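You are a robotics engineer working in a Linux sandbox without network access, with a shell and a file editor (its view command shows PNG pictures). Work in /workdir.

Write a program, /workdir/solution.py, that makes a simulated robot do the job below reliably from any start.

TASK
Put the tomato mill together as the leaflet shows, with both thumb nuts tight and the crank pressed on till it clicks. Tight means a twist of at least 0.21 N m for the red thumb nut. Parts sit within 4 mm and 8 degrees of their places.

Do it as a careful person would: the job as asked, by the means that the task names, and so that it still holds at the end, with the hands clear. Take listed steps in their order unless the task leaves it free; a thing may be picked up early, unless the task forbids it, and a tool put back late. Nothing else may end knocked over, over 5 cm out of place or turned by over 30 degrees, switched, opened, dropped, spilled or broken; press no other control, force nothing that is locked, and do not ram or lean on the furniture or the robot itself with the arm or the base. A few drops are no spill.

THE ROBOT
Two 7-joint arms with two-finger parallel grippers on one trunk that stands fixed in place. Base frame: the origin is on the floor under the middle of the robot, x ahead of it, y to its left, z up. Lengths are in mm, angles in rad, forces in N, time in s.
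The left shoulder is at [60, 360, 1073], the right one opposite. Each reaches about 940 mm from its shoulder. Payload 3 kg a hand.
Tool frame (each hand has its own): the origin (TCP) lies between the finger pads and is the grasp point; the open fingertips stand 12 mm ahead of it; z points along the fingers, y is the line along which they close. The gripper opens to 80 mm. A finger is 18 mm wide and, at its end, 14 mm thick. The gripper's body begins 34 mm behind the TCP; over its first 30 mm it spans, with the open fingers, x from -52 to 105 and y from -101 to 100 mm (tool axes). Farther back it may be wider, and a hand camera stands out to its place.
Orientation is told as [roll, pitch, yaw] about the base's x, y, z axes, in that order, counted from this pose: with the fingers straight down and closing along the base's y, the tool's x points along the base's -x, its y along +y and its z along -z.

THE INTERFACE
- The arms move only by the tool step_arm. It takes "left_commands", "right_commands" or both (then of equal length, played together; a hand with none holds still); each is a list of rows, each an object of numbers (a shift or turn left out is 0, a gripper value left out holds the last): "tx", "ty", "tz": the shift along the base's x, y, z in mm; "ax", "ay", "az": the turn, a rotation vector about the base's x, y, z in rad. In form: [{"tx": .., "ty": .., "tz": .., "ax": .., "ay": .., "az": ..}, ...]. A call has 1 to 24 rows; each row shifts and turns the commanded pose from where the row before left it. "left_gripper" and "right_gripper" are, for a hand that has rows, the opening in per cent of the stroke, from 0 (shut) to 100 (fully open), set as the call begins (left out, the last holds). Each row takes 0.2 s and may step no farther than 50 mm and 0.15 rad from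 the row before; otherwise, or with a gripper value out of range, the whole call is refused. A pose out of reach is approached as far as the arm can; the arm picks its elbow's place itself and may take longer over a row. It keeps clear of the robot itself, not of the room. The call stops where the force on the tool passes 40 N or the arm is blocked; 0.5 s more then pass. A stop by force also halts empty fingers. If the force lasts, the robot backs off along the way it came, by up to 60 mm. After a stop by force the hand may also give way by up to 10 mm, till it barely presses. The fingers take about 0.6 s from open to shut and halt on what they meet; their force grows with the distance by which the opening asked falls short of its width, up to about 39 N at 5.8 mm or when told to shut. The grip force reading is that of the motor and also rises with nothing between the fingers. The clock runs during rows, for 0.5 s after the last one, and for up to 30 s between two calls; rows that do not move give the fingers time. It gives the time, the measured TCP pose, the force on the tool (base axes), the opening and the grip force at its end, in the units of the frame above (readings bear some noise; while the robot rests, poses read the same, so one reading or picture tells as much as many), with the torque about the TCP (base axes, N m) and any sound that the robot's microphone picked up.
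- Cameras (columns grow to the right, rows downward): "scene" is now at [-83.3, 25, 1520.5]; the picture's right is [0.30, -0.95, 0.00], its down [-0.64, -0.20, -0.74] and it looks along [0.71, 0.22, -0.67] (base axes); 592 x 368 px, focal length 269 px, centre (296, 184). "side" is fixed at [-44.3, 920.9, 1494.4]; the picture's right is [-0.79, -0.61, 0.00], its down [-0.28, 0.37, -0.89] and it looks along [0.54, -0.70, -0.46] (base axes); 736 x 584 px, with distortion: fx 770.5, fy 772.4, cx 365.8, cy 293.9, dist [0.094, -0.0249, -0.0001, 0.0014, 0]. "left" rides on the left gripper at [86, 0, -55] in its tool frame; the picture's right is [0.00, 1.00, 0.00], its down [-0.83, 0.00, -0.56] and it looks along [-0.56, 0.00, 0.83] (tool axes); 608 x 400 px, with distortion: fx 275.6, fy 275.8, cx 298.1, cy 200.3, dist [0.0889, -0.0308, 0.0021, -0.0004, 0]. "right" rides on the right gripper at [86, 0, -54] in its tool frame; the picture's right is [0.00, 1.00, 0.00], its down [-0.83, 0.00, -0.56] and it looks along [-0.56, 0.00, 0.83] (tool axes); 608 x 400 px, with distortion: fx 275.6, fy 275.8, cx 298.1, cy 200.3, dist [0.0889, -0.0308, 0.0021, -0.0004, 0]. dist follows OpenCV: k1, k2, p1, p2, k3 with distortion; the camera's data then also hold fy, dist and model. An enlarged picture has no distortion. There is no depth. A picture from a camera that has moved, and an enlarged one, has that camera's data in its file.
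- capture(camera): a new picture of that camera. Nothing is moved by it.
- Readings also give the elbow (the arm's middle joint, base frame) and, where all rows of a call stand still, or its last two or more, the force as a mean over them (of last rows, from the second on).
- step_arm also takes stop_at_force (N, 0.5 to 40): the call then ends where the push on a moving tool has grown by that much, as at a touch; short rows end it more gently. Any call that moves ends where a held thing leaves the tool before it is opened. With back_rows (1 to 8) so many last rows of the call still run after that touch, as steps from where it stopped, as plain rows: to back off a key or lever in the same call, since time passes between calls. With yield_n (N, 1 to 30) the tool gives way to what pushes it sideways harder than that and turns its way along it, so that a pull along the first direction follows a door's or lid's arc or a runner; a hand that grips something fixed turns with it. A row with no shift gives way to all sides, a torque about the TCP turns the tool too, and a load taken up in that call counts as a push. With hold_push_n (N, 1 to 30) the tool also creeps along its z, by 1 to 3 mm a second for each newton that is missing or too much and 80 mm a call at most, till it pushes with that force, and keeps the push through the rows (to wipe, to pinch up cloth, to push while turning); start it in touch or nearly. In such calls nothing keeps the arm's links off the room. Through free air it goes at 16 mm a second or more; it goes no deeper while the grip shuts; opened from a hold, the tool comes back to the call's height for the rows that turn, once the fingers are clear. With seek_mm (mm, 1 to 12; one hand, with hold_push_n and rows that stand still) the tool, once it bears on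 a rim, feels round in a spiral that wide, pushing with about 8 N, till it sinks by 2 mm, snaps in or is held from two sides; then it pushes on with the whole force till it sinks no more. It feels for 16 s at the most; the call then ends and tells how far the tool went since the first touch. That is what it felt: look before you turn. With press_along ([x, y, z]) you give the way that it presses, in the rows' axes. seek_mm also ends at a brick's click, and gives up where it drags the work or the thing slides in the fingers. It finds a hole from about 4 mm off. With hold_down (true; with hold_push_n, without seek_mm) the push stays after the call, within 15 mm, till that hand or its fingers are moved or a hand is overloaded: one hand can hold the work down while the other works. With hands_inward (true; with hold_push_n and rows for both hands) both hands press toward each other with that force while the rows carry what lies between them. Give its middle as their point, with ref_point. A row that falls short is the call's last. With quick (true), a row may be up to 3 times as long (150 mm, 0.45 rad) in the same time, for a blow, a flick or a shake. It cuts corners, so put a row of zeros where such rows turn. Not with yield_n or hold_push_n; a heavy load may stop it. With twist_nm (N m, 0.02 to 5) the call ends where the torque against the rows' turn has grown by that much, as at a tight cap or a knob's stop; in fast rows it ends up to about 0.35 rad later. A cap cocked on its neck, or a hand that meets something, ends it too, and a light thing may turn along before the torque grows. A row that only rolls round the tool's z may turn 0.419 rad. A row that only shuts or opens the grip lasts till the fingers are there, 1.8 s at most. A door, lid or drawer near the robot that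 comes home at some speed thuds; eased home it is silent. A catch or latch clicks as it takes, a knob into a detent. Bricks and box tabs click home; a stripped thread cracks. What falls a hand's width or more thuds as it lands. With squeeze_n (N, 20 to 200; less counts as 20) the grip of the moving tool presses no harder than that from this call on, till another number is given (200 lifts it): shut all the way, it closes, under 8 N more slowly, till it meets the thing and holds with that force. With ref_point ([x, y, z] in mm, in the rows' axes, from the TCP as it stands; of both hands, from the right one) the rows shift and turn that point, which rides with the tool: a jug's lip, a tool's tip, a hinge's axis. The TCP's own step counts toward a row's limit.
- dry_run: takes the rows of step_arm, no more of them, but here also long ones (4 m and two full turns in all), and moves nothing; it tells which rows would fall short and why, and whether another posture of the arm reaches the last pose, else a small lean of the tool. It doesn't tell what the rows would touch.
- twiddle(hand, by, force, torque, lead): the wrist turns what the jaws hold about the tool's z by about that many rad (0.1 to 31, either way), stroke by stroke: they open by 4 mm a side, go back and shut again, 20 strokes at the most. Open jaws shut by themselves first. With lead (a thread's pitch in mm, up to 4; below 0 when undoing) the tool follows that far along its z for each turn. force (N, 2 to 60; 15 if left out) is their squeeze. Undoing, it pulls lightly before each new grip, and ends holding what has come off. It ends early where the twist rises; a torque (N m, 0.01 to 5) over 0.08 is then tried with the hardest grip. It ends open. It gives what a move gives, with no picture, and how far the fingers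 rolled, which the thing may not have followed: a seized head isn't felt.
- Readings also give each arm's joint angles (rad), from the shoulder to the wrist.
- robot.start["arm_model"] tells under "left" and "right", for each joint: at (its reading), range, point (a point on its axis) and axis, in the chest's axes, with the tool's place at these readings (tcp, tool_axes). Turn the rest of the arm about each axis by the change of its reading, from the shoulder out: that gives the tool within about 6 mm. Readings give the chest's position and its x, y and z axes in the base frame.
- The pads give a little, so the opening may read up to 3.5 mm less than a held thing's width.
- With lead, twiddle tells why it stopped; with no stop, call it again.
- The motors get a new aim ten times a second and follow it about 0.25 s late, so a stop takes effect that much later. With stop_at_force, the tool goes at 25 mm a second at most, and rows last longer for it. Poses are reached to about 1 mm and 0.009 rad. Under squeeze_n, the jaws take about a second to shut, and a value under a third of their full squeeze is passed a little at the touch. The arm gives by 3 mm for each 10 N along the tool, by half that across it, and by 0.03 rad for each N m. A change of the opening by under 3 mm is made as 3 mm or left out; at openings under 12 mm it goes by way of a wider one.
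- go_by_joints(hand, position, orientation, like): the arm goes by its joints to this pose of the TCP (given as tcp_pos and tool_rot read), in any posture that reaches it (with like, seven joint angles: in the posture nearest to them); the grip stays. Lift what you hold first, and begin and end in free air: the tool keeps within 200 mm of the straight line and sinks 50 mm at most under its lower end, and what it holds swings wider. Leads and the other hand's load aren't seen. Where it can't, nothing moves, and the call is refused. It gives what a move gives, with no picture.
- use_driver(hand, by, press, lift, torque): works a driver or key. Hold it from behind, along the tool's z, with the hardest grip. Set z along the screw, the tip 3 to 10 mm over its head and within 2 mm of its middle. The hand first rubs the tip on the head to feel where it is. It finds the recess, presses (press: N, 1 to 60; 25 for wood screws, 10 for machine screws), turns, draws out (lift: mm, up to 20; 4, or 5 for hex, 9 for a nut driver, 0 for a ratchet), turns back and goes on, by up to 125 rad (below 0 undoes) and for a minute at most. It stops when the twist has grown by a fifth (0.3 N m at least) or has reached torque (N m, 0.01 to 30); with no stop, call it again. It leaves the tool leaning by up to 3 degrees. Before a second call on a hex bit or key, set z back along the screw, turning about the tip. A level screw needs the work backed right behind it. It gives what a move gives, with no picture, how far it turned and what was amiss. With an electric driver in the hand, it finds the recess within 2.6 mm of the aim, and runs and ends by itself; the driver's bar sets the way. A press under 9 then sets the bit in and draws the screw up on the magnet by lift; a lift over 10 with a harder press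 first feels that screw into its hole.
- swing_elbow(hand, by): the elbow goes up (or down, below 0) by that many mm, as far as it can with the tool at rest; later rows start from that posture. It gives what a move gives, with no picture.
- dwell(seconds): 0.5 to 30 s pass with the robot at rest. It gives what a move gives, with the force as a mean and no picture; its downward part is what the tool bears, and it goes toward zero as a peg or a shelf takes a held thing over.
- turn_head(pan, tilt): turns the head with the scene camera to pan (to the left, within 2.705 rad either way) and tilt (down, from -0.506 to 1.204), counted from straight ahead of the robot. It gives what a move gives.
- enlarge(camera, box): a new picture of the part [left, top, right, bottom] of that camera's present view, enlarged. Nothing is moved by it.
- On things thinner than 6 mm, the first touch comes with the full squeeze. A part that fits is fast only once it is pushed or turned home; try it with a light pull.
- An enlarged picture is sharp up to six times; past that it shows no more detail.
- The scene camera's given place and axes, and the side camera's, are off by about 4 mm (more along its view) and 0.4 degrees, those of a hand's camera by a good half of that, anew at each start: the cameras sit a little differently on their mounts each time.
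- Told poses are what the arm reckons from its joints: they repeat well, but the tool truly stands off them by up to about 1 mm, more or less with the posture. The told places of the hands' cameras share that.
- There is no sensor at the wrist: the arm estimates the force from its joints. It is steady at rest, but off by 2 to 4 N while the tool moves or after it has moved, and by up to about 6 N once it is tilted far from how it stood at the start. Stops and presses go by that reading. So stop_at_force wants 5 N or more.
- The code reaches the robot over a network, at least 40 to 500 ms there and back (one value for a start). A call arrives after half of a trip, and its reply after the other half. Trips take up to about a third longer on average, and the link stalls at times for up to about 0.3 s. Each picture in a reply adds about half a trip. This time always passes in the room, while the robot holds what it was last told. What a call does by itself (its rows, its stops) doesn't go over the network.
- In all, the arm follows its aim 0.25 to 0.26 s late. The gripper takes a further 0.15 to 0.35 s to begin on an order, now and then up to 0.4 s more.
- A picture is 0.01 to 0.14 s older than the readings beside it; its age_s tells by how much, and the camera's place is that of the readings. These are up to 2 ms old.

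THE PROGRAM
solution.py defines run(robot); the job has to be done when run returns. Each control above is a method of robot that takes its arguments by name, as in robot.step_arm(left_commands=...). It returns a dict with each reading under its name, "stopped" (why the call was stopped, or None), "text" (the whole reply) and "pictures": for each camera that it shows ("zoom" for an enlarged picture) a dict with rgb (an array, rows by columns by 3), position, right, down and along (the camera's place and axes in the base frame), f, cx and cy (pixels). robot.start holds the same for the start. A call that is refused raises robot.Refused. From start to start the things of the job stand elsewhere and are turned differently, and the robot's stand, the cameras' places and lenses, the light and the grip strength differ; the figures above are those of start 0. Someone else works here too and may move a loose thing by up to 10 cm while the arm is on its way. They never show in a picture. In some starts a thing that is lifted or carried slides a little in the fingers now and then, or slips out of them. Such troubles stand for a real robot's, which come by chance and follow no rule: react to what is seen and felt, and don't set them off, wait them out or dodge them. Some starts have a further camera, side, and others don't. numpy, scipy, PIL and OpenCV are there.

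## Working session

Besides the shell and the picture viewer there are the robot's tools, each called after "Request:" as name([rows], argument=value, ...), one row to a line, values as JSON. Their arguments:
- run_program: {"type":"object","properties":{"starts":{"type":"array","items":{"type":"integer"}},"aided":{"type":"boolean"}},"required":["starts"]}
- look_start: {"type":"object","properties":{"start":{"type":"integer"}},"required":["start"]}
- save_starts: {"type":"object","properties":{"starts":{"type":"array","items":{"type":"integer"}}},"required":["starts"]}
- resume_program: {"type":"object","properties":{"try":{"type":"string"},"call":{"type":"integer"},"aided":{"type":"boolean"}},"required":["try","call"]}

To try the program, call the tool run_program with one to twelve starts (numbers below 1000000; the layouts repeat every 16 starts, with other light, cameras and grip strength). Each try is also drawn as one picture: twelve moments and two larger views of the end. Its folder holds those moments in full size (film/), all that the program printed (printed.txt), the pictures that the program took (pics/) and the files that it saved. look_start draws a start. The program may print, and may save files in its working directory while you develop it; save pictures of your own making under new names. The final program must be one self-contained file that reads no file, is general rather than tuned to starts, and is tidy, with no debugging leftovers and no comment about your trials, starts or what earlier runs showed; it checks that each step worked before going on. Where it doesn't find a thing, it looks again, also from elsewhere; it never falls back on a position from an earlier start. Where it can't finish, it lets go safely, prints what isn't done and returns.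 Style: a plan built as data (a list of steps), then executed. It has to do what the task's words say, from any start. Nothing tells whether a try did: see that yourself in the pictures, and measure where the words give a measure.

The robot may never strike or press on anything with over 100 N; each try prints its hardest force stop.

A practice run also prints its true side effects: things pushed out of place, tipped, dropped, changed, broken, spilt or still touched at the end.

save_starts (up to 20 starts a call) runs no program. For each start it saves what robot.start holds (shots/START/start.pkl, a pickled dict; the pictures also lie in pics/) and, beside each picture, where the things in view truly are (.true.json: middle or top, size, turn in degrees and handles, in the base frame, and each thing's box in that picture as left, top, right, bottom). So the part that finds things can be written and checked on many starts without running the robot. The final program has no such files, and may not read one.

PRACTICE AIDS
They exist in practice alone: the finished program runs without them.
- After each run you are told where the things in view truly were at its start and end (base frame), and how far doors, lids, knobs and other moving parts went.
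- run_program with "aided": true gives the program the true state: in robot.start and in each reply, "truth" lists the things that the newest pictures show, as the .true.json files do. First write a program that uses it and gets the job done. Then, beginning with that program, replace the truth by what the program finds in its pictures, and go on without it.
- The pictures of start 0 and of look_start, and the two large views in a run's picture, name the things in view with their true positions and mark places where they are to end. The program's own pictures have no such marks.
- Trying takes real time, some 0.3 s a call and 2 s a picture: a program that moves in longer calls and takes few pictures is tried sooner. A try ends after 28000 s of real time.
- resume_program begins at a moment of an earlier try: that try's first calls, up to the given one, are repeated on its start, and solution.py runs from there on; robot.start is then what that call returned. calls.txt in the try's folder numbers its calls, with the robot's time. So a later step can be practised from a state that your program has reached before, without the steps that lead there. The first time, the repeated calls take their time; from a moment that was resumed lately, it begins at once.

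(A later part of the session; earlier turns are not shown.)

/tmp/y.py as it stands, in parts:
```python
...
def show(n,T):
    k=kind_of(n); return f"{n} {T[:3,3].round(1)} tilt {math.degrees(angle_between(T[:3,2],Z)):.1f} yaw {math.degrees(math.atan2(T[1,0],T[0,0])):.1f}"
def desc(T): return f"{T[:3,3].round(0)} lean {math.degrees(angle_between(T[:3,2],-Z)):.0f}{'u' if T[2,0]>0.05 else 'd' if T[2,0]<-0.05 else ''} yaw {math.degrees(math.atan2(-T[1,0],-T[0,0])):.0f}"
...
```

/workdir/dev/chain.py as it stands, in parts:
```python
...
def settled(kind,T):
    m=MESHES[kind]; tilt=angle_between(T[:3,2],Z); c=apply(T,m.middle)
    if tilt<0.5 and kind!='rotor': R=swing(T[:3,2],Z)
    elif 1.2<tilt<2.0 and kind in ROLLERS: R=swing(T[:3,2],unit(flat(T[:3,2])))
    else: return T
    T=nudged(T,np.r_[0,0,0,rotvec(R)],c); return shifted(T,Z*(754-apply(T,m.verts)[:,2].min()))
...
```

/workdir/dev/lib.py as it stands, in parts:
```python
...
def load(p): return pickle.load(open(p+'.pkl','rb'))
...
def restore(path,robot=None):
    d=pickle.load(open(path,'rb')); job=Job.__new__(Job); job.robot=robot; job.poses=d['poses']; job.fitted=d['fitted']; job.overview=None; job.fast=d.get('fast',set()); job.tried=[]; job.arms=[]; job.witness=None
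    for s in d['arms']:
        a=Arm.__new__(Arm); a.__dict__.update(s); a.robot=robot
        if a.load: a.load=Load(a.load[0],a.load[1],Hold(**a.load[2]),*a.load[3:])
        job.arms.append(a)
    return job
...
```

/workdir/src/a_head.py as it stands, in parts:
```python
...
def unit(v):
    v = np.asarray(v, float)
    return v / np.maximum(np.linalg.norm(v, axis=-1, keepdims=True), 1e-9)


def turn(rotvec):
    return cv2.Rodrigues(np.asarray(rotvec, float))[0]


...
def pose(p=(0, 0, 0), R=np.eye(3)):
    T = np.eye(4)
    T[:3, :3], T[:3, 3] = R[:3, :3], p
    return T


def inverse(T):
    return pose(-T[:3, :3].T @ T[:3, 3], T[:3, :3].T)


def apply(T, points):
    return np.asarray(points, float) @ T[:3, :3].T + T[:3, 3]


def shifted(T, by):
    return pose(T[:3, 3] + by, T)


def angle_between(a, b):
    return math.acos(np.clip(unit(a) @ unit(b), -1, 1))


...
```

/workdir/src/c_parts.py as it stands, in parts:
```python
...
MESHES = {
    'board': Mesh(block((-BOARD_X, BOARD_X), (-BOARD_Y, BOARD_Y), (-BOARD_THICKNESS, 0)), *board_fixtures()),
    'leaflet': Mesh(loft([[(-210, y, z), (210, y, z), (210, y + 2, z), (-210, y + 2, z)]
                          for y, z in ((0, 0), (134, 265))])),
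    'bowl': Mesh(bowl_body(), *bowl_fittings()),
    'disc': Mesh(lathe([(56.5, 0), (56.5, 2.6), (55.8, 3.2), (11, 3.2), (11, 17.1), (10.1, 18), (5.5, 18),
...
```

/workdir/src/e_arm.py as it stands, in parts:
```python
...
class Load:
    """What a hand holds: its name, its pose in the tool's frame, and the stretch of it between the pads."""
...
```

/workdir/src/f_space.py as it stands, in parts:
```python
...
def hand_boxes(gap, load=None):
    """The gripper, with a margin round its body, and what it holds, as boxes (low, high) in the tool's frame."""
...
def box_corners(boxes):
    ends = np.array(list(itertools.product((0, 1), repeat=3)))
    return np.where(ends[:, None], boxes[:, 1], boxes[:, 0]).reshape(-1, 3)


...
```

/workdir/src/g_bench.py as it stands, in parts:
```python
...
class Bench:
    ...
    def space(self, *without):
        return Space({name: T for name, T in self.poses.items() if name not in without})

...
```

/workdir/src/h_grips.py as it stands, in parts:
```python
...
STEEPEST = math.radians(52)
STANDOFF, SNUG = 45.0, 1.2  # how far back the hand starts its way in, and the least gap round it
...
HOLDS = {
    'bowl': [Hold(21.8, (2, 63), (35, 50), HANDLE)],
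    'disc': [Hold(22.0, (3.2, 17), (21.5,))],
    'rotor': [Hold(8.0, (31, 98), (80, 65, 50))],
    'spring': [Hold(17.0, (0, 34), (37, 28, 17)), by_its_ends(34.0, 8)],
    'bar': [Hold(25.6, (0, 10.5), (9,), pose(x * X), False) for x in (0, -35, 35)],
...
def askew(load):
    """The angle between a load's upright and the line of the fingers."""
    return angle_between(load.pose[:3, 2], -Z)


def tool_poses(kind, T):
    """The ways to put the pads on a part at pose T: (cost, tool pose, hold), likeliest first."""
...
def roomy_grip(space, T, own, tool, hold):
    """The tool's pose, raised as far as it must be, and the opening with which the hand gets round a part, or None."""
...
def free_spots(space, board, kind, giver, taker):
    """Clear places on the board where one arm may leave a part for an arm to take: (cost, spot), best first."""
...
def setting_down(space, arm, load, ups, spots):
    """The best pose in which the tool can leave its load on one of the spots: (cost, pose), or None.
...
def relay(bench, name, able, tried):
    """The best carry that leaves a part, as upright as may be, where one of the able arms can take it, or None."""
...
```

```bash
cd /workdir && cat src/h_grips.py
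```

```text
# ---------------------------------------------------------------- ways to take a part and to put it down

STEEPEST = math.radians(52)
STANDOFF, SNUG = 45.0, 1.2  # how far back the hand starts its way in, and the least gap round it
SLIDE = 50.0  # how far the mill is slid off a part that lies too near it


@dataclass
class Hold:
    """A stretch of a part that the pads can take, and the heights for the TCP on it, best first."""
    width: float
    span: tuple
    heights: tuple
    frame: np.ndarray = field(default_factory=pose)  # in the part's frame; the stretch lies along its z
    round: bool = True  # else the jaws can close only along its y


def by_its_ends(length, radius, x=0.0):
    """The hold on the two end faces of a round part that lies on its side."""
    return Hold(length, (-radius, radius), (0,), pose((x, 0, length / 2), swing(Y, Z)), False)


HOLDS = {
    'bowl': [Hold(21.8, (2, 63), (35, 50), HANDLE)],
    'disc': [Hold(22.0, (3.2, 17), (21.5,))],
    'rotor': [Hold(8.0, (31, 98), (80, 65, 50))],
    'spring': [Hold(17.0, (0, 34), (37, 28, 17)), by_its_ends(34.0, 8)],
    'bar': [Hold(25.6, (0, 10.5), (9,), pose(x * X), False) for x in (0, -35, 35)],
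    'bush': [Hold(24.0, (5.5, 14.5), (18.5, 10, 1)), by_its_ends(15.0, 6)],
    'nut': [Hold(29.6, (4, 17), (15.5, 10.5, 3)), by_its_ends(17.0, 7)],
    'crank': [Hold(21.8, (0, 19), (14,), round=False), Hold(25.0, (26, 42), (34,), pose(63 * X)),
              Hold(21.8, (5, 19), (16,)), by_its_ends(20.0, 10), by_its_ends(45.0, 7, 63)],
}
ROLLERS = ('spring', 'bush', 'nut', 'crank')  # if upside down, these are first laid on their side


@dataclass
class Move:
    """One carry: the arm, its load, how far the jaws are open as they come to it, and where the tool leaves it."""
    cost: float
    arm: Arm
    load: Load
    opening: float
    leave: np.ndarray = None
    fits: bool = False


def askew(load):
    """The angle between a load's upright and the line of the fingers."""
    return angle_between(load.pose[:3, 2], -Z)


def tool_poses(kind, T):
    """The ways to put the pads on a part at pose T: (cost, tool pose, hold), likeliest first."""
    found = []
    for order, hold in enumerate(HOLDS[kind]):
        frame = T @ hold.frame
        axis = frame[:3, 2]
        level = unit(np.cross(Z if abs(axis[2]) < 0.998 else X, axis))
        first, count = (level, 24) if hold.round else (frame[:3, 1], 2)
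        for spin, lean in itertools.product(np.arange(count) * 2 * math.pi / count, np.radians(range(-180, 180, 5))):
            closing = turn(axis * spin) @ first
            fingers = turn(closing * lean) @ -axis
            if angle_between(fingers, -Z) < STEEPEST:
                R = np.c_[np.cross(closing, fingers), closing, fingers]
                cost = 2 * angle_between(fingers, -T[:3, 2]) + 0.7 * angle_between(fingers, -Z) + abs(closing[2])
                found += [(cost + order + 0.4 * rank, pose(apply(frame, height * Z), R), hold)
                          for rank, height in enumerate(hold.heights)]
    return sorted(found, key=lambda way: way[0])


def roomy_grip(space, T, own, tool, hold):
    """The tool's pose, raised as far as it must be, and the opening with which the hand gets round a part, or None."""
    line = apply(T @ hold.frame, np.outer(np.arange(*hold.span, 0.5), Z))
    for rise in (0, 2, 4, 5, 6, 7, 9):
        raised = shifted(tool, rise * Z)
        x, _, z = apply(inverse(raised), line).T
        if ((np.abs(x) < 8) & (z > -6) & (z < 11)).sum() > 8:
            for spare in (16, 8):
                if space.hand_room(raised, hand_boxes(hold.width + spare), own) >= SNUG:
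                    return 0.1 * rise + (16 - spare) / 16, raised, hold.width + spare
    return None


def best_move(space, arms, name, T, wanted, ending, tried):
    """The cheapest carry that starts with a wanted grip on a part at pose T and has an ending, or None."""
    own, endings, moves = apply(T, MESHES[kind_of(name)].cloud), {}, []
    for floor, first, hold in tool_poses(kind_of(name), T):
        if len(moves) > 40 or any(move.cost < floor for move in moves):
            break
        grip = wanted(Load(name, inverse(first) @ T, hold)) and roomy_grip(space, T, own, first, hold)
        if not grip:
            continue
        price, tool, opening = grip
        load, boxes = Load(name, inverse(tool) @ T, hold, tool), hand_boxes(opening)
        way = [tool @ pose(-back * Z) for back in (0, 12, 25, STANDOFF)]
        for arm in arms:
            again = sum(arm is old.arm and np.allclose(tool, old.load.pick, atol=(0.4, 0.4, 0.4, 25)) for old in tried)
            effort = None if arm.posture(tool) is None else space.effort(arm, way, boxes, SNUG, own)
            if effort is None:
                continue
            spin = load.pose[:3, 0] * (name in ('rotor', 'bar', 'crank'))
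            key = arm.name, *np.r_[load.pose[:3, 2:].flat, spin, load.up].round(1)
            if key not in endings:
                endings[key] = ending(arm, load)
            if endings[key]:
                cost, leave = endings[key]
                moves.append(Move(floor + price + effort + 1.5 * again + cost, arm, load, opening, leave))
    return min(moves, key=lambda move: move.cost, default=None)


def fitting(space, arm, load, step, seat):
    """The easiest pose in which the tool can leave its load on the seat: (cost, pose), or None."""
    boxes, options = hand_boxes(load.hold.width + 9), []
    count = 2 if kind_of(load.name) == 'bar' else 24
    for k, R in enumerate(spins(np.eye(3), count)):
        seated = seat @ pose(R=R) @ inverse(load.pose)
        over = shifted(seated, Z * (CLEAR - step.seat[2]))
        if arm.posture(over) is None:
            continue
        for fall in np.arange(0, step.fall + 1, 2):
            tool = shifted(seated, fall * Z)
            if space.hand_room(tool, boxes) >= SNUG:
                effort = space.effort(arm, [tool, shifted(tool, 15 * Z), over], boxes, SNUG)
                if effort is not None:
                    options.append((effort + 0.05 * fall + step.facing * (k > 0), tool))
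                break
    return min(options, key=lambda option: option[0], default=None)


def hard_to_take(space, arm, point, top):
    """Whether the arm cannot come at a part there from above, or, if it is not upright, from the side of its top."""
    turns = spins(DOWN, 6) if top[2] > 0.5 else [heading(math.atan2(top[1], top[0]), 0.8)]
    tools = [pose(point + 20 * unit(top + Z), R) for R in turns]
    return all(space.effort(arm, [T, T @ pose(-STANDOFF * Z)], hand_boxes(45), SNUG) is None for T in tools)


def free_spots(space, board, kind, giver, taker):
    """Clear places on the board where one arm may leave a part for an arm to take: (cost, spot), best first."""
    radius = min(MESHES[kind].radius, 72.0)  # a longer part is turned till it fits in
    near = (giver.shoulder + taker.shoulder) / 2 * (1, 0.7, 1) + 420 * X
    spots = apply(board, grid(np.zeros(3), (BOARD_X - 40 - radius, max(BOARD_Y - 45 - radius, 0)), 30.0))
    room = np.array([np.linalg.norm(flat(space.things[::4] - spot), axis=1).min() for spot in spots]) - radius
    reach = np.max([np.linalg.norm(flat(spots - arm.shoulder), axis=1) for arm in (giver, taker)], 0)
    costs = np.linalg.norm(flat(spots - near), axis=1) / 200 + (110 - room).clip(0) / 40 + (reach - 650).clip(0) / 50
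    kept = []
    for k in np.argsort(costs):
        if room[k] > 15 and reach[k] < 770 and all(np.linalg.norm(spots[k] - other) > 80 for _, other in kept):
            kept.append((costs[k] + 3 * hard_to_take(space, taker, spots[k], Z), spots[k]))
    return sorted(kept, key=lambda spot: spot[0])


def setting_down(space, arm, load, ups, spots):
    """The best pose in which the tool can leave its load on one of the spots: (cost, pose), or None.

    ups are the directions in the tool's frame that may then point up, best first."""
    mesh, boxes = MESHES[kind_of(load.name)], hand_boxes(load.hold.width + 12)
    for rank, up in enumerate(ups):
        lowest = (apply(load.pose, mesh.verts) @ up).min()
        fall = max(0.3, lowest - (box_corners(boxes) @ up).min() + SNUG + 0.2)
        if fall > 4.5 + 0.5 * rank or angle_between(up, -Z) > STEEPEST:
            continue
        for price, spot in spots[:6]:
            options = []
            for R in spins(swing(DOWN @ up, Z) @ DOWN, 12):
                tool = pose(spot - flat(R @ apply(load.pose, mesh.middle)) + (fall - lowest) * Z, R)
                if cdist(flat(apply(tool @ load.pose, mesh.surface(80)[0])), flat(space.things[::4])).min() < 15:
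                    continue
                effort = space.effort(arm, [tool, shifted(tool, 30 * Z), tool @ pose(-STANDOFF * Z)], boxes, SNUG)
                if effort is not None:
                    top = R @ load.pose[:3, 2]
                    effort += 3 * (top[2] < 0.5 and hard_to_take(space, arm, spot + 12 * Z, top))
                    options.append((0.4 * rank + 0.3 * fall + price + effort, tool))
            if options:
                return min(options, key=lambda option: option[0])
    return None


def relay(bench, name, able, tried):
    """The best carry that leaves a part, as upright as may be, where one of the able arms can take it, or None."""
    kind, T, space = kind_of(name), bench.poses[name], bench.space(name)
    spots = {arm: free_spots(space, bench.poses['board'], kind, arm, arm if arm in able else able[0])
             for arm in bench.arms}
    upright = np.radians(range(0, 41 if kind == 'rotor' else 16, 5))
    for leans in [upright] + [upright + math.pi / 2] * int(kind in ROLLERS and T[2, 2] < -0.3) + [None]:
        def ending(arm, load):
            axis = load.pose[:3, 2]
            ups = [load.up] if leans is None else [turn(unit(np.cross(axis, -Z)) * lean) @ axis for lean in leans]
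            return setting_down(space, arm, load, ups, spots[arm])

        move = best_move(space, bench.arms, name, T,
                         lambda load: leans is None or askew(load) < leans[-1] + STEEPEST, ending, tried)
        if move:
            return move
    return None


def choose_move(bench, step, tried):
    """The next carry for a part, or None: to its seat if a grip allows, else to where it can be taken better."""
    name, kind = step.name, kind_of(step.name)
    hold, space, seat = HOLDS[kind][0], bench.space(name), bench.poses['bowl'] @ pose(step.seat)
    if not bench.on_mill(name):
        move = best_move(space, bench.arms, name, bench.poses[name],
                         lambda load: askew(load) < step.askew + 0.01 and (load.hold is hold or kind == 'bar'),
                         lambda arm, load: fitting(space, arm, load, step, seat), tried)
        if move:
            return replace(move, fits=True)
    square = Load(name, inverse(pose(hold.heights[0] * Z, DOWN)), hold)
    able = [arm for arm in bench.arms if fitting(space, arm, square, step, seat)] or [bench.nearer_arm(seat[:3, 3])]
    return relay(bench, name, able, tried)


def way_to_slide(space, bowl, places):
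    """The shift that takes the mill best away from these places with nothing in its way and no step down, or None."""
    def is_free(shift):
        return (np.allclose(space.headroom(feet + 1.2 * shift), space.headroom(feet), atol=1.0)
                and all(cdist(mill + share * shift, near).min() > least for share in np.linspace(0.1, 1, 10)))

    def crowding(shift):
        return np.sum((cdist(flat(mill + shift), flat(places)) + 10) ** -2)

    mill = apply(bowl, MESHES['bowl'].cloud[::4])
    feet = apply(bowl, MESHES['bowl'].verts[MESHES['bowl'].verts[:, 2] < 1])
    near = space.things[np.linalg.norm(flat(space.things - bowl[:3, 3]), axis=1) < 300]
    least = min(4.0, cdist(mill, near).min() - 0.5)
    shifts = sorted((SLIDE * R @ X for R in spins(np.eye(3), 16)), key=crowding)
    return next((shift for shift in shifts[:8] if is_free(shift)), None)
```

```bash
cd /workdir && cat dev/chain.py; cat dev/cases.py | head -60; ls runs/065_start383/cp_* | head -20; cat src/f_space.py
```

```text
import sys; sys.path.insert(0,'/workdir/dev')
from lib import *
def settled(kind,T):
    m=MESHES[kind]; tilt=angle_between(T[:3,2],Z); c=apply(T,m.middle)
    if tilt<0.5 and kind!='rotor': R=swing(T[:3,2],Z)
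    elif 1.2<tilt<2.0 and kind in ROLLERS: R=swing(T[:3,2],unit(flat(T[:3,2])))
    else: return T
    T=nudged(T,np.r_[0,0,0,rotvec(R)],c); return shifted(T,Z*(754-apply(T,m.verts)[:,2].min()))
def chain(job,name,quiet=False):
    step=[s for s in PLAN if s.name==name][0]; failed=[]; out=[]
    for k in range(8):
        t=time.process_time()
        try: m=choose_move(job,step,failed)
        except Setback as e: out.append(str(e)); break
        if m is None:
            bowl=job.poses['bowl']; loose={p:apply(T,MESHES[kind_of(p)].middle) for p,T in job.poses.items() if p in PARTS and not job.on_mill(p)}
            sh=way_to_slide(job.space('bowl',*job.fitted),bowl,list(loose.values())) if name in loose and np.linalg.norm(flat(loose[name]-bowl[:3,3]))<230 else None
            if sh is None: out.append('no slide'); break
            mv=best_move(job.space('bowl'),job.arms,'bowl',bowl,lambda l:askew(l)<0.5,lambda a,l:(0.0,None),[])
            if mv is None: out.append('no handle grip'); break
            out.append(f'SLIDE {sh[:2].round(0)} {mv.arm.name} {desc(mv.pick)} c{mv.cost:.1f} {time.process_time()-t:.1f}s'); job.place('bowl',shifted(bowl,sh)); continue
        failed.append(m); T=m.leave@m.load.pose
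        out.append(f"{m.arm.name} c{m.cost:.1f} ask {math.degrees(askew(m.load)):.0f} {desc(m.pick)} -> {'FIT' if m.fits else 'relay t%.0f'%math.degrees(angle_between(T[:3,2],Z))} {desc(m.leave)} {time.process_time()-t:.1f}s")
        if m.fits: break
        job.poses[name]=settled(kind_of(name),T)
    return out
if __name__=='__main__':
    for a in sys.argv[1:]:
        job=restore('/workdir/runs/'+a); name=a.split('/')[-1].split('_',2)[2][:-4].replace('_',' ')
        print(a); print('   '+'\n   '.join(chain(job,name)))
"""make: fixed set of dropped poses near the mill; run: plan each, print failures"""
import sys; sys.path.insert(0,'/workdir/dev')
from chain import *
WAYS={'spring':[turn(Y*math.pi/2)]*2+[np.eye(3)],'bush':[turn(Y*math.radians(a)) for a in (0,90,180)],'nut':[turn(Y*math.radians(a)) for a in (0,90,180)],'bar':[np.eye(3)],'disc':[np.eye(3)],
 'crank':[turn(Y*d)@turn(X*r) for r,d in ((0,0),(-1.43,0),(1.43,0),(0,0),(-1.43,0),(1.43,0),(-1.75,.2),(1.75,.2))],'rotor':[turn(Y*math.radians(a)) for a in (20,40,70,125)]}
def make(n):
    rng=np.random.default_rng(5); out=[]
    runs=sorted(glob.glob('/workdir/runs/033_*')+glob.glob('/workdir/runs/035_*')+glob.glob('/workdir/runs/030_*')+glob.glob('/workdir/runs/040_*'))
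    while len(out)<n:
        r=runs[rng.integers(len(runs))]; st=PLAN[min(7,rng.integers(10))]; kind=kind_of(st.name)
        cps=sorted((int(f.split('/')[-1].split('_')[1]),f) for f in glob.glob(r+'/cp_*_'+st.name.replace(' ','_')+'.pkl'))
        if not cps: continue
        job=restore(cps[0][1])
        if st.name not in job.poses: continue
        m=MESHES[kind]; p0=job.poses[st.name][:3,3]; b=job.poses['bowl'][:3,3]
        p=b+turn(Z*rng.normal()*0.35)@unit(flat(p0-b))*rng.uniform(105,220)
        R=turn(Z*rng.uniform(0,6.28))@WAYS[kind][rng.integers(len(WAYS[kind]))]
        T=pose(p-R@m.middle,R); loc=apply(inverse(job.poses['board']),apply(T,m.verts))
        on=(np.abs(loc[:,0])<440)&(np.abs(loc[:,1])<160)
        if on.any() and not on.all() or loc[:,1].min()<-195: continue
        T=shifted(T,Z*(-loc[:,2].min()-14*(not on.any())))
        if cdist(apply(T,m.cloud)[::5],job.space(st.name).things).min()<3: continue
        out.append((cps[0][1],st.name,T))
    pickle.dump(out,open('/workdir/data/cases.pkl','wb'))
def case(k):
    cp,name,T=pickle.load(open('/workdir/data/cases.pkl','rb'))[k]; job=restore(cp); job.poses[name]=T; return job,name
if __name__=='__main__':
    if sys.argv[1]=='make': make(int(sys.argv[2]))
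    else:
        for k in eval(sys.argv[1]):
            job,name=case(k); T=job.poses[name]; b=job.poses['bowl'][:3,3]; t=time.process_time(); out=chain(job,name); ok='FIT' in out[-1]
            c=apply(T,MESHES[kind_of(name)].middle)-b
            print('OK ' if ok else 'BAD',k,len(out),name,'r %.0f'%np.hypot(*c[:2]),c[:2].round(0),'tilt %.0f'%math.degrees(angle_between(T[:3,2],Z)),'top',T[:2,2].round(1),'%.0fs'%(time.process_time()-t),'|',[o for o in out if not o.startswith(('left','right'))] if len(sys.argv)>2 or not ok else '')
runs/065_start383/cp_165_disc.pkl
runs/065_start383/cp_203_disc.pkl
runs/065_start383/cp_210_rotor.pkl
runs/065_start383/cp_266_rotor.pkl
runs/065_start383/cp_273_spring.pkl
runs/065_start383/cp_322_spring.pkl
runs/065_start383/cp_329_bar.pkl
runs/065_start383/cp_396_bar.pkl
runs/065_start383/cp_404_bush.pkl
runs/065_start383/cp_430_bush.pkl
runs/065_start383/cp_453_bush.pkl
runs/065_start383/cp_474_bush.pkl
runs/065_start383/cp_500_bush.pkl
runs/065_start383/cp_520_bush.pkl
runs/065_start383/cp_545_bush.pkl
runs/065_start383/cp_568_bush.pkl
runs/065_start383/cp_591_bush.pkl
runs/065_start383/cp_614_bush.pkl
runs/065_start383/cp_641_bush.pkl
runs/065_start383/cp_666_bush.pkl
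# ---------------------------------------------------------------- free space

WALL, SILL, SILL_FROM = 570.0, 60.0, 235.0  # in the board's frame: the wall past its right end, with a window sill


def kind_of(name):
    return name.split()[-1]


def hand_boxes(gap, load=None):
    """The gripper, with a margin round its body, and what it holds, as boxes (low, high) in the tool's frame."""
    boxes = [((-22, -104, -64), (22, 104, -31)), ((-35, -104, -110), (35, 104, -58)),
             ((-53, -22, -110), (0, 22, -33)), ((68, -20, -90), (112, 20, -43)),
             ((0, -12, -110), (80, 12, -62)), ((-52, -52, -270), (52, 52, -105))]
    finger = ((9, 0, 14.3, -6, 12), (10, 8, 20.5, -14, -6), (11, 12, 26, -34, -14))
    for (half, inner, outer, top, bottom), side in itertools.product(finger, (-1, 1)):
        ys = sorted((side * (gap / 2 + inner), side * (gap / 2 + outer)))
        boxes.append(((-half, ys[0], top), (half, ys[1], bottom)))
    if load:
        points = apply(load.pose, MESHES[kind_of(load.name)].verts)
        boxes.append((points.min(0), points.max(0)))
    return np.array(boxes, float)


def box_corners(boxes):
    ends = np.array(list(itertools.product((0, 1), repeat=3)))
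    return np.where(ends[:, None], boxes[:, 1], boxes[:, 0]).reshape(-1, 3)


BOARD_RIM = np.array([(x, y, 0) for x in np.arange(-BOARD_X, BOARD_X, 3) for y in (-BOARD_Y, BOARD_Y)]
                     + [(x, y, 0) for x in (-BOARD_X, BOARD_X) for y in np.arange(-BOARD_Y, BOARD_Y, 3)])


class Space:
    """The room that the board, the counter, the wall and the given things leave."""

    def __init__(self, poses):
        clouds = [apply(T, MESHES[kind_of(name)].cloud) for name, T in poses.items() if name != 'board']
        self.things = np.concatenate(clouds + [apply(poses['board'], FIXTURES.cloud)])
        self.points = np.r_[self.things, apply(poses['board'], BOARD_RIM)].astype(np.float32)
        self.to_board = inverse(poses['board'])

    def headroom(self, points, radius=0.0):
        """How far each of these balls is from the board, the counter or the wall."""
        x, y, z = apply(self.to_board, points).T
        off_board = (np.abs(x) > BOARD_X + radius) | (np.abs(y) > BOARD_Y + radius)
        by_sill = np.abs(z - SILL_FROM - 35) < 35 + radius
        return np.minimum(z + BOARD_THICKNESS * off_board, WALL - SILL * by_sill - x) - radius

    def hand_room(self, T, boxes, also=np.zeros((0, 3))):
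        """The least gap round a hand at T, up to 30 mm; also gives further points to keep off."""
        corners = box_corners(boxes)
        room = min(30.0, self.headroom(apply(T, corners)).min())
        if room < 0:
            return room
        local = apply(inverse(T), np.r_[self.points, also])
        local = local[np.all((local > corners.min(0) - room) & (local < corners.max(0) + room), 1)]
        for low, high in boxes:
            outside = np.maximum(np.maximum(low - local, local - high), 0)
            room = min(room, math.sqrt(np.einsum('ij,ij->i', outside, outside).min(initial=900.0)))
        return room

    def arm_room(self, arm, joints):
        """The least gap round the elbow, the forearm and the wrist, where the forearm bulges inward."""
        _, points, axes = arm.forward(joints)
        forearm = np.linspace(points[3], points[4], 5)
        bulge = forearm[3:] - 80 * arm.side * axes[5]
        return min(min(self.headroom(balls, radius).min(), cdist(balls, self.points).min() - radius)
                   for balls, radius in ((forearm, 85.0), (bulge, 70.0)))

    def effort(self, arm, poses, boxes, least, also=np.zeros((0, 3))):
        """What it costs to put the hand at these poses, or None if it is out of reach or has under least mm."""
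        room = 30.0
        if np.linalg.norm(flat(poses[0][:3, 3] - arm.rest[:3, 3] * (1, -1, 1))) < 270:
            return None
        for T in poses:
            room = min(room, self.hand_room(T, boxes, also))
            if room < least:
                return None
        strain = 0.0
        for T in poses[:1] + poses[1:][-1:]:
            joints = arm.posture(T)
            if joints is None or self.arm_room(arm, joints) < 0:
                return None
            strain = max(strain, arm.strain(joints))
        across = max(0.0, -arm.side * poses[0][1, 3])
        return strain + across / 250 + 0.25 * max(0.0, least + 2.0 - room)

    def line_is_free(self, T, shift, boxes, least):
        shares = np.linspace(0, 1, int(np.linalg.norm(shift) // 8) + 2)[1:]
        return all(self.hand_room(shifted(T, share * shift), boxes) >= least for share in shares)

    def way_out(self, arm, T, boxes, level, least):
        """A way from pose T up to that level, stepping aside first if it must: its corners and the last posture.

        A hand that starts in touch, or a load that is, as on its shaft, may stay so if there is no other way."""
        if T[2, 3] > level - 4:
            return [T], arm.joints if T is arm.aim else arm.posture(T)
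        room = self.hand_room(T, boxes)
        gaps = [np.clip(room - 0.7, 0.1, least)] + [room - 0.7] * int(room < 0.1 and (T is arm.aim or bool(arm.load)))
        directions = [-T[:3, 2]] + [R @ X for R in spins(np.eye(3), 8)]
        for gap, aside in itertools.product(gaps, [np.zeros(3)] + [d * far for far in (30, 70) for d in directions]):
            out = shifted(T, aside)
            rise = Z * max(0.0, level - out[2, 3])
            if self.line_is_free(T, aside, boxes, gap) and self.line_is_free(out, rise, boxes, gap):
                joints = arm.posture(shifted(out, rise), T is arm.aim)
                if joints is not None:
                    return [out, shifted(out, rise)], joints
        return None, None

    def route(self, arm, goal):
        """A way to the goal through free air: poses on the way up, across and down.

        Also gives the posture to swing into, if the way across is long and has room for a move by the joints."""
        boxes = hand_boxes(arm.gap, arm.load)
        levels = BOARD_TOP + CLEAR + boxes[:, 1, 2].max() + np.array([25, 75, 135, 0, -60])
        near = np.linalg.norm(goal[:3, 3] - arm.aim[:3, 3]) < 150
        ends = min(self.hand_room(T, boxes) for T in (arm.aim, goal)) - 1
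        for least, level in itertools.product((15.0, 6.0, 1.5), [0.0] * int(near) + list(levels)):
            (up, first), (down, last) = (self.way_out(arm, T, boxes, level, least) for T in (arm.aim, goal))
            if first is None or last is None:
                continue
            count = math.ceil(max(np.linalg.norm((up[-1] - down[-1])[:3, 3]) / 20, np.abs(last - first).max() / 0.09))
            postures = np.linspace(first, last, count + 1)[1:-1]
            across = [arm.forward(q)[0] for q in postures]
            room = min((self.hand_room(T, boxes) for T in across), default=30.0)
            if room >= (least if level else max(min(least, ends), 1.0)) \
                    and all(self.arm_room(arm, q) > -15 for q in postures):
                return up, across, down[::-1], last if count > 3 and room > 12 else None
        raise Setback(f'the {arm.name} hand has no free way')
```

```bash
cd /workdir && cat > /tmp/dbg1.py <<'E'
import sys; sys.path.insert(0,'/workdir/dev')
from chain import *
import lib
job=restore('/workdir/runs/065_start383/cp_453_bush.pkl'); name='bush'; kind='bush'
T=job.poses[name]; print(show(name,T)); space=job.space(name)
arm=job.arms[0]
spots=free_spots(space,job.poses['board'],kind,arm,arm); print([(round(c,1),s.round(0)) for c,s in spots])
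own=apply(T,MESHES[kind].cloud)
upright=np.radians(range(0,16,5)); leans=upright+math.pi/2
seen={}
for floor,first,hold in tool_poses(kind,T):
    l=Load(name,inverse(first)@T,hold)
    if askew(l)>=leans[-1]+STEEPEST: continue
    g=roomy_grip(space,T,own,first,hold)
    key=(HOLDS[kind].index(hold) if False else hold.width,round(math.degrees(askew(l))),round(apply(inverse(T),first[:3,3])[2]),'u' if first[2,0]>0 else 'd')
    if key in seen and seen[key] is not None: continue
    seen[key]=None
    if not g: continue
    price,tool,op=g; load=Load(name,inverse(tool)@T,hold,tool); axis=load.pose[:3,2]
    ups=[turn(unit(np.cross(axis,-Z))*lean)@axis for lean in leans]
    boxes=hand_boxes(hold.width+12); out=[]
    for rank,up in enumerate(ups):
        lowest=(apply(load.pose,MESHES[kind].verts)@up).min(); fall=max(0.3,lowest-(box_corners(boxes)@up).min()+SNUG+0.2)
        out.append(f'{fall:.1f}/{4.5+.5*rank} {math.degrees(angle_between(up,-Z)):.0f}')
    seen[key]=(round(tool[2,3]-754,1),op,out,bool(setting_down(space,arm,load,ups,spots)))
for k,v in sorted(seen.items()): print(k,v)
E
timeout 500 python3 -u /tmp/dbg1.py; grep -h "MOVE bush" runs/0[3-6]*/log.txt | grep "relay t[19]" | grep -v t180 | cut -c1-130 | tail -20
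```

```text
[443] MOVE bush left c9.7 ask 135 [390. 287. 756.] lean 45u yaw -75 -> relay t105 [504. 272. 774.] lean 30d yaw -150 2.2s
[466] MOVE bush left c4.7 ask 45 [490. 261. 770.] lean 45u yaw -149 -> relay t15 [498. 267. 775.] lean 30d yaw 180 0.7s
[410] MOVE bush left c9.7 ask 135 [344. 165. 757.] lean 45u yaw -105 -> relay t105 [482. 221. 773.] lean 30d yaw -150 2.3s
[435] MOVE bush left c4.6 ask 45 [467. 213. 771.] lean 45u yaw -150 -> relay t15 [475. 217. 774.] lean 30d yaw -150 0.9s
[797] MOVE bush left c10.6 ask 155 [475. 216. 770.] lean 25d yaw -165 -> relay t105 [471. 209. 775.] lean 50u yaw -120 1.8s
[822] MOVE bush left c4.6 ask 45 [481. 222. 771.] lean 45u yaw 60 -> relay t15 [477. 217. 775.] lean 30d yaw -150 0.9s
[777] MOVE bush left c9.8 ask 135 [344. 165. 757.] lean 45u yaw -90 -> relay t105 [483. 221. 774.] lean 30d yaw -150 2.3s
[804] MOVE bush left c4.8 ask 45 [467. 215. 770.] lean 45u yaw -149 -> relay t15 [476. 217. 774.] lean 30d yaw -150 0.8s
[1020] MOVE bush right c13.6 ask 135 [543. -80. 770.] lean 45u yaw -120 -> relay t105 [ 617. -125.  774.] lean 30d yaw 150 1.8s
[1047] MOVE bush right c5.0 ask 85 [ 602. -115.  773.] lean 5u yaw 149 -> relay t90 [ 616. -130.  772.] lean 5u yaw -60 4.0s
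[1071] MOVE bush right c5.5 ask 45 [ 616. -130.  771.] lean 45u yaw -60 -> relay t15 [ 612. -121.  775.] lean 30d yaw 150 0.9s
[1348] MOVE bush left c10.6 ask 155 [496. 267. 770.] lean 25d yaw -90 -> relay t105 [503. 262. 775.] lean 50u yaw -30 1.8s
[1373] MOVE bush left c5.2 ask 45 [489. 274. 771.] lean 45u yaw 151 -> relay t15 [498. 266. 775.] lean 30d yaw 180 0.9s
[674] MOVE bush left c10.1 ask 145 [344. 165. 758.] lean 35u yaw -75 -> relay t179 [475. 216. 772.] lean 34u yaw 0 3.5s
[696] MOVE bush left c9.9 ask 135 [475. 215. 771.] lean 45u yaw -105 -> relay t105 [482. 220. 774.] lean 30d yaw -150 2.2s
[721] MOVE bush left c4.8 ask 45 [474. 200. 770.] lean 45u yaw -149 -> relay t15 [476. 216. 775.] lean 30d yaw -150 0.7s
[419] MOVE bush left c9.9 ask 135 [344. 165. 756.] lean 45u yaw -105 -> relay t105 [481. 221. 774.] lean 30d yaw -150 2.1s
[444] MOVE bush left c4.8 ask 45 [466. 214. 771.] lean 45u yaw -150 -> relay t15 [475. 217. 775.] lean 30d yaw -150 0.9s
[412] MOVE bush left c10.0 ask 135 [344. 165. 756.] lean 45u yaw -105 -> relay t105 [482. 221. 774.] lean 30d yaw -150 2.1s
[437] MOVE bush left c4.8 ask 45 [466. 212. 770.] lean 45u yaw -150 -> relay t15 [476. 218. 774.] lean 30d yaw -150 0.9sTraceback (most recent call last):
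  File "/tmp/dbg1.py", line 5, in <module>
    T=job.poses[name]; print(show(name,T)); space=job.space(name)
                             ^^^^
NameError: name 'show' is not defined
```

```bash
cd /workdir && sed -i 's/print(show(name,T)); //' /tmp/dbg1.py && timeout 500 python3 -u /tmp/dbg1.py
```

```text
[(np.float64(0.1), array([497., 266., 754.])), (np.float64(1.7), array([587., 236., 754.])), (np.float64(1.7), array([498., 356., 754.])), (np.float64(1.9), array([677., 176., 754.])), (np.float64(2.1), array([588., 326., 754.])), (np.float64(2.9), array([618., 416., 754.])), (np.float64(3.1), array([678., 326., 754.])), (np.float64(5.1), array([497., 176., 754.])), (np.float64(6.1), array([587., 146., 754.])), (np.float64(6.5), array([647.,  86., 754.])), (np.float64(7.2), array([ 497., -124.,  754.])), (np.float64(8.6), array([677., -34., 754.])), (np.float64(8.9), array([ 587., -154.,  754.])), (np.float64(9.6), array([ 497., -274.,  754.]))]
(24.0, 130, 1, 'd') None
(24.0, 130, 1, 'u') None
(24.0, 130, 10, 'd') None
(24.0, 130, 10, 'u') None
(24.0, 130, 19, 'd') None
(24.0, 130, 19, 'u') None
(24.0, 135, 1, 'd') None
(24.0, 135, 1, 'u') (np.float64(16.8), 40.0, ['38.2/4.5 45', '27.2/5.0 40', '16.0/5.5 35', '4.6/6.0 30'], True)
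(24.0, 135, 10, 'd') None
(24.0, 135, 10, 'u') None
(24.0, 135, 19, 'd') None
(24.0, 135, 19, 'u') None
(24.0, 140, 1, 'd') None
(24.0, 140, 1, 'u') (np.float64(16.8), 40.0, ['47.6/4.5 50', '36.9/5.0 45', '26.0/5.5 40', '14.9/6.0 35'], False)
(24.0, 140, 10, 'd') None
(24.0, 140, 10, 'u') None
(24.0, 140, 19, 'd') None
(24.0, 140, 19, 'u') None
(24.0, 145, 1, 'd') (np.float64(16.8), 40.0, ['13.9/4.5 55', '7.5/5.0 50', '1.8/5.5 45', '0.8/6.0 40'], True)
(24.0, 145, 1, 'u') (np.float64(16.8), 40.0, ['56.5/4.5 55', '46.3/5.0 50', '35.8/5.5 45', '24.9/6.0 40'], False)
(24.0, 145, 10, 'd') None
(24.0, 145, 10, 'u') None
(24.0, 145, 19, 'd') None
(24.0, 145, 19, 'u') None
(24.0, 150, 1, 'd') (np.float64(16.8), 40.0, ['18.8/4.5 60', '12.6/5.0 55', '6.4/5.5 50', '0.7/6.0 45'], True)
(24.0, 150, 1, 'u') (np.float64(16.8), 40.0, ['64.9/4.5 60', '55.2/5.0 55', '45.1/5.5 50', '34.7/6.0 45'], False)
(24.0, 150, 10, 'd') None
(24.0, 150, 10, 'u') None
(24.0, 150, 19, 'd') None
(24.0, 150, 19, 'u') None
(24.0, 155, 1, 'd') (np.float64(16.8), 40.0, ['23.5/4.5 65', '17.6/5.0 60', '11.5/5.5 55', '5.3/6.0 50'], True)
(24.0, 155, 1, 'u') (np.float64(16.8), 40.0, ['72.8/4.5 65', '63.6/5.0 60', '54.0/5.5 55', '44.0/6.0 50'], False)
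(24.0, 155, 10, 'd') None
(24.0, 155, 10, 'u') None
(24.0, 155, 19, 'd') None
(24.0, 155, 19, 'u') None
```

```bash
cd /workdir && cat > /tmp/dbg2.py <<'E'
import sys; sys.path.insert(0,'/workdir/dev')
from chain import *
job=restore('/workdir/runs/065_start383/cp_453_bush.pkl'); name='bush'
print(job.poses[name][:3,3], job.poses['board'][:3,3], math.degrees(angle_between(job.poses['board'][:3,2],Z)), apply(inverse(job.poses['board']),(497,266,754)))
T0=settled('bush',pose((497,266,769),turn(X*math.pi))) 
for dz in (-1.2,-0.8,-0.4,0,0.4,0.8,1.2):
    job.poses[name]=shifted(pose((497,266,769),turn(X*math.pi)@turn(Y*0.003)),dz*Z)
    m=relay(job,name,job.arms[:1],[])
    print(dz, m and (round(math.degrees(askew(m.load))),desc(m.load.pick),round(math.degrees(angle_between((m.leave@m.load.pose)[:3,2],Z)))))
E
timeout 500 python3 -u /tmp/dbg2.py; cat src/g_bench.py
```

```text
[497.23 266.2  769.77] [598.37  29.62 754.32] 0.02525172254367507 [-236.24 -101.7    -0.43]
-1.2 (145, '[497. 266. 771.] lean 35u yaw -0', 180)
-0.8 (145, '[497. 266. 771.] lean 35u yaw -0', 180)
-0.4 (145, '[497. 266. 772.] lean 35u yaw -0', 180)
0 (145, '[497. 266. 772.] lean 35u yaw -0', 180)
0.4 (155, '[497. 266. 770.] lean 25d yaw -165', 105)
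0.8 (135, '[497. 266. 771.] lean 45u yaw -0', 105)
1.2 (135, '[497. 266. 771.] lean 45u yaw -0', 105)
# ---------------------------------------------------------------- finding things

PARTS = ('bar', 'disc', 'crank', 'first nut', 'second nut', 'rotor', 'spring', 'bush')
BULKY = {'leaflet': 350, 'bowl': 50, 'bar': 120}  # sought in wide views, about so far behind the board's middle
MIMICKED = {'bar': 0.15, 'disc': 0.08}  # these must be surer: a bright strip is like the one, the bare bowl the other
VANTAGES = ((0.0, 0.45, 560), (0.6, 0.45, 430), (-0.6, 0.45, 430), (0.0, 0.15, 430))  # side, slant, distance


class Bench:
    """Where everything is, and the looking that finds it out."""

    def __init__(self, robot):
        self.robot = robot
        self.arms = [Arm(robot, 'left'), Arm(robot, 'right')]
        self.poses, self.fitted, self.overview = {}, [], None
        self.witness = None  # the arm that last saw the bowl; the two arms' reckonings differ a little

    def space(self, *without):
        return Space({name: T for name, T in self.poses.items() if name not in without})

    def solids(self, *without):
        """The known things as (mesh, pose), to be allowed for in pictures."""
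        return [(FIXTURES if name == 'board' else MESHES[kind_of(name)], T)
                for name, T in self.poses.items() if name not in without]

    def place(self, name, T):
        """Note a thing's pose; the fitted parts go with the bowl."""
        if name == 'bowl':
            for part in self.fitted:
                self.poses[part] = T @ inverse(self.poses['bowl']) @ self.poses[part]
        self.poses[name] = T

    def on_mill(self, name):
        middle = apply(inverse(self.poses['bowl']) @ self.poses[name], MESHES[kind_of(name)].middle)
        return np.linalg.norm(flat(middle)) < 140 and middle[2] > SEAT

    def neighbour(self, name):
        """The loose part that lies nearest to this one, if it is near enough to be in a hand's way."""
        clouds = {part: apply(T, MESHES[kind_of(part)].cloud[::4]) for part, T in self.poses.items()
                  if part in PARTS and part not in self.fitted}
        gaps = {part: cdist(clouds[name], cloud).min() for part, cloud in clouds.items() if part != name}
        return min((part for part in gaps if gaps[part] < 40), key=gaps.get, default=None)

    def move(self, arm, goal):
        """Bring a hand to the goal: up, then across by the joints, planned anew from the posture that it has there."""
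        space, stopped = self.space(), None
        up, across, down, joints = space.route(arm, goal)
        for _ in range(3):
            if len(up) > 1 and not stopped:
                stopped = arm.follow(up)
                up, across, down, joints = space.route(arm, goal)
        if len(up) == 1 and joints is not None and not stopped:
            with suppress(self.robot.Refused):
                stopped, up, across = arm.swing_to(down[0], joints), [], []
        if arm.load:
            stopped = stopped or arm.follow(up + across) or arm.follow(down + [goal], stop_at_force=2.5 * TOUCH)
        else:
            stopped = stopped or arm.follow(up + across + down + [goal])
        arm.check_load()
        if stopped or not arm.is_at(goal, 4.0):
            raise Setback(f'the {arm.name} hand did not get there ({stopped})')

    def park(self, arm):
        if not arm.is_at(arm.rest, 20):
            self.move(arm, arm.rest)

    def travel(self, arm, goal):
        """Bring a hand to the goal, with the other one out of its way."""
        self.park(self.other(arm))
        self.move(arm, goal)

    def other(self, arm):
        return self.arms[arm is self.arms[0]]

    def nearer_arm(self, point):
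        return min(self.arms, key=lambda arm: np.linalg.norm(point - arm.shoulder))

    def viewpoints(self, arm, name, point, distance):
        """Two free poses that show a point from directions about square to each other, or none."""
        space, boxes, options = self.space(), hand_boxes(STROKE), []
        across = self.poses[name][:3, 1] if name == 'bar' else np.zeros(3)
        others = [cloud for mesh, T in self.solids(name, *self.fitted) for cloud in [apply(T, mesh.cloud) - point]]
        others = np.concatenate(others)
        others = others[others[:, 2] > 12]
        for side in np.arange(-4, 5) * 0.4:
            for slant, stretch in ((0.5, 1.0), (0.5, 1.35), (0.25, 1.35), (0.4, 1.9)):
                T = arm.viewpoint(point, arm.azimuth(point) + side, slant, distance * stretch)
                sight = unit(apply(T, arm.mount[:3, 3]) - point)
                blocked = np.linalg.norm(np.cross(others, sight), axis=1).min(initial=99) < 10
                effort = space.effort(arm, [T], boxes, 15.0)
                if effort is not None:
                    options.append((side, effort + stretch + 2 * blocked + 0.1 * abs(side), T, sight @ across))
                    if not blocked:
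                        break
        pairs = [(a[1] + b[1] + abs(abs(a[0] - b[0]) - 1.6) - 2 * min(abs(a[3] - b[3]), 0.5), a[2], b[2])
                 for a, b in itertools.combinations(options, 2) if a[0] != b[0]]
        best = min(pairs, key=lambda pair: pair[0])[1:] if pairs else []
        return sorted(best, key=lambda T: angle_between(T[:3, 0], arm.tool[:3, 0]))

    def close_views(self, arm, name, point, radius):
        views = []
        for T in self.viewpoints(arm, name, point, 150 + 1.2 * radius):
            self.travel(arm, T)
            if arm.gap < STROKE - 5:
                arm.jaws(STROKE)
            views.append(arm.zoom(point, radius))
            views[-1].hidden_by = views[-1].hand + self.solids(name)
        return views

    def inspect(self, name, arm=None, least=SURE, trust=0.1):
        """Look closely where a thing is thought to be; tells whether it is there, and notes its pose."""
        kind, guess = kind_of(name), self.poses[name]
        point, radius = apply(guess, MESHES[kind].middle), min(MESHES[kind].radius, 118) + 14
        first = self.witness if self.witness and self.on_mill(name) else self.nearer_arm(point)
        for viewer in [arm] if arm else [first, self.other(first)]:
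            views = self.close_views(viewer, name, point, radius)
            if views:
                break
        T, sure = identify(kind, guess, views, trust) if views else (guess, 0.0)
        socket = apply(self.poses['board'], np.add(SOCKET, 7 * Z))
        least += MIMICKED.get(kind, 0.0)
        if sure < least or kind != 'rotor' and np.linalg.norm(apply(T, MESHES[kind].middle) - socket) < 8:
            return False
        self.place(name, T)
        if name == 'bowl':
            self.witness = viewer
        return True

    def take_overview(self, side, slant, distance):
        """Views of the whole work top from above: (spots, view) for small things, and wide views."""
        board, tiles, wide = self.poses['board'], [], []
        for arm in self.arms:
            centre = apply(board, (-230 * arm.side, 20, 0))
            for stretch in (1.0, 0.85, 1.2):
                T = arm.viewpoint(centre, side - 0.15 * arm.side, slant, distance * stretch)
                if self.space().effort(arm, [T], hand_boxes(STROKE), 15.0) is not None:
                    break
            else:
                continue
            self.move(arm, T) if distance > 500 else self.travel(arm, T)
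            wide.append(arm.zoom(centre, 1000))
            for x, y in itertools.product((60, 240, 420), (-110, 80, 270)):
                spot = apply(board, (-x * arm.side, y, -3))
                tiles.append((grid(spot, 105, 3.0), arm.zoom(spot, 150)))
        return tiles, wide

    def candidates(self, name):
        """Poses at which the overview seems to show a thing, likeliest first."""
        kind = kind_of(name)
        core, (tiles, wide) = ROUND_CORES.get(kind, MESHES[kind]), self.overview
        if kind in BULKY:
            spots = apply(self.poses['board'], [(x, BULKY[kind], -14 * (kind == 'leaflet')) for x in (-330, 0, 330)])
            tiles = [(grid(spot, (250, 170), 5.0), view) for spot in spots for view in wide]
        hits, slack = [], 4.0 if kind in BULKY else 2.2
        for spots, view in tiles:
            view.hidden_by = view.masked = view.hand + self.solids(name)
            best = distinct(scan(core, WAYS_OF_LYING[kind], spots, [view], slack)[:150], core, 25, 2)
            hits += [(score, T, view) for score, T in best]
        checked = []
        for score, T, view in sorted(hits, key=lambda hit: -hit[0])[:10]:
            T, sure = fit(core, T, [view], (slack, slack, 1.0), (min(0.1, 3 / core.radius),) * 3, count=250)
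            checked.append((score + sure * paint_agrees(core, T, [view]), T))
        return [T for _, T in distinct(sorted(checked, key=lambda hit: -hit[0]), core, 25, 3)]

    def is_near(self, name, T, least):
        """Look whether a thing that is sought lies near pose T; if not, it stays unknown."""
        found = False
        self.place(name, T)
        try:
            found = name == 'leaflet' or self.inspect(name, least=least, trust=0.0)
        finally:
            if not found and name != 'bowl':
                del self.poses[name]
        return found

    def search(self, name, seat=None):
        """Look for a thing from one vantage after another, ever less strictly; on the mill too, if it has a seat."""
        for k, vantage in enumerate(VANTAGES):
            if k or self.overview is None:
                self.overview = self.take_overview(*vantage)
            if any(self.is_near(name, T, CERTAIN - 0.05 * k) for T in self.candidates(name)):
                return
            if seat is not None and not k and self.search_mill(name, seat):
                return
        raise Setback(f'the {name} is nowhere to be seen')

    def search_mill(self, name, seat):
        """Look whether a lost part has fallen on the mill, onto its seat or up to its own size beside it."""
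        kind = kind_of(name)
        core, reach = ROUND_CORES.get(kind, MESHES[kind]), MESHES[kind].radius
        views, pitch = self.close_views(self.witness, 'bowl', seat[:3, 3], 1.3 * reach + 14), max(2.4, reach / 25)
        spots = grid(seat[:3, 3], reach, pitch, np.arange(-reach / 2, reach / 2, 1.5 * pitch))
        hits = distinct(scan(core, WAYS_OF_LYING[kind], spots, views, 0.8 * pitch), core, 25, 2) if views else []
        return any(self.is_near(name, T, CERTAIN) for T in [T for _, T in hits] + [seat])

    def locate(self, name, arm=None, seat=None):
        """Make sure of a thing's pose, with that arm's camera if one is given."""
        if name in self.poses and self.inspect(name, arm):
            return
        self.overview = None
        self.search(name, seat)
        if arm and not self.inspect(name, arm):
            raise Setback(f'the {arm.name} hand cannot see the {name}')

    def find_board(self):
        for rise, pitch in ((140, -0.05), (200, -0.25), (90, 0.1)):
            for arm in self.arms:
                over = pose(arm.shoulder + (310, -140 * arm.side, rise), heading(-0.15 * arm.side, pitch))
                arm.follow([shifted(arm.aim, Z * max(0.0, over[2, 3] - arm.aim[2, 3] - 80)), over])
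                arm.jaws(STROKE)
                arm.sight_fingers()
            views = [arm.zoom(apply(arm.tool, 400 * Z), 1000) for arm in self.arms]
            spots = grid(np.array([600, 0, BOARD_TOP - BOARD_THICKNESS]), (350, 250), 8.0)
            hits = distinct(scan(MESHES['board'], WAYS_OF_LYING['board'], spots, views, 7.0), MESHES['board'], 20, 4)
            tries = [fit(MESHES['board'], T, views, (6, 6, 1), (0.001, 0.001, 0.015), count=900) for _, T in hits]
            T, sure = max(tries, key=lambda t: t[1])
            if sure > SURE:
                return self.place('board', T)
        raise Setback('the board is nowhere to be seen')

    def calibrate(self, arm):
        """Settle how a hand's camera sits, from steep and slanting views of the bowl."""
        point, views, finger_views = apply(self.poses['bowl'], 110 * Z), [], []
        for side, slant in ((-1.1, 0.55), (-1.1, 0.1), (0.0, 0.6), (1.1, 0.1), (1.1, 0.55)):
            T = arm.viewpoint(point, arm.azimuth(point) + side, slant, 300)
            if self.space().effort(arm, [T], hand_boxes(STROKE), 15.0) is not None:
                self.travel(arm, T)
                views.append(arm.zoom(point, 130))
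                finger_views = finger_views or arm.sight_fingers()
        if len(views) > 2 and finger_views:
            arm.mount = fit_camera(arm.mount, self.poses['bowl'], views, finger_views)[0]

    def survey(self):
        """Find everything once, so that the hands can keep clear of it; a missing part is sought again in its turn."""
        self.find_board()
        with suppress(Setback):
            self.search('leaflet')
        self.search('bowl')
        for arm in self.arms:
            with suppress(Setback):
                self.calibrate(arm)
        for name in PARTS:
            with suppress(Setback):
                self.search(name)
```

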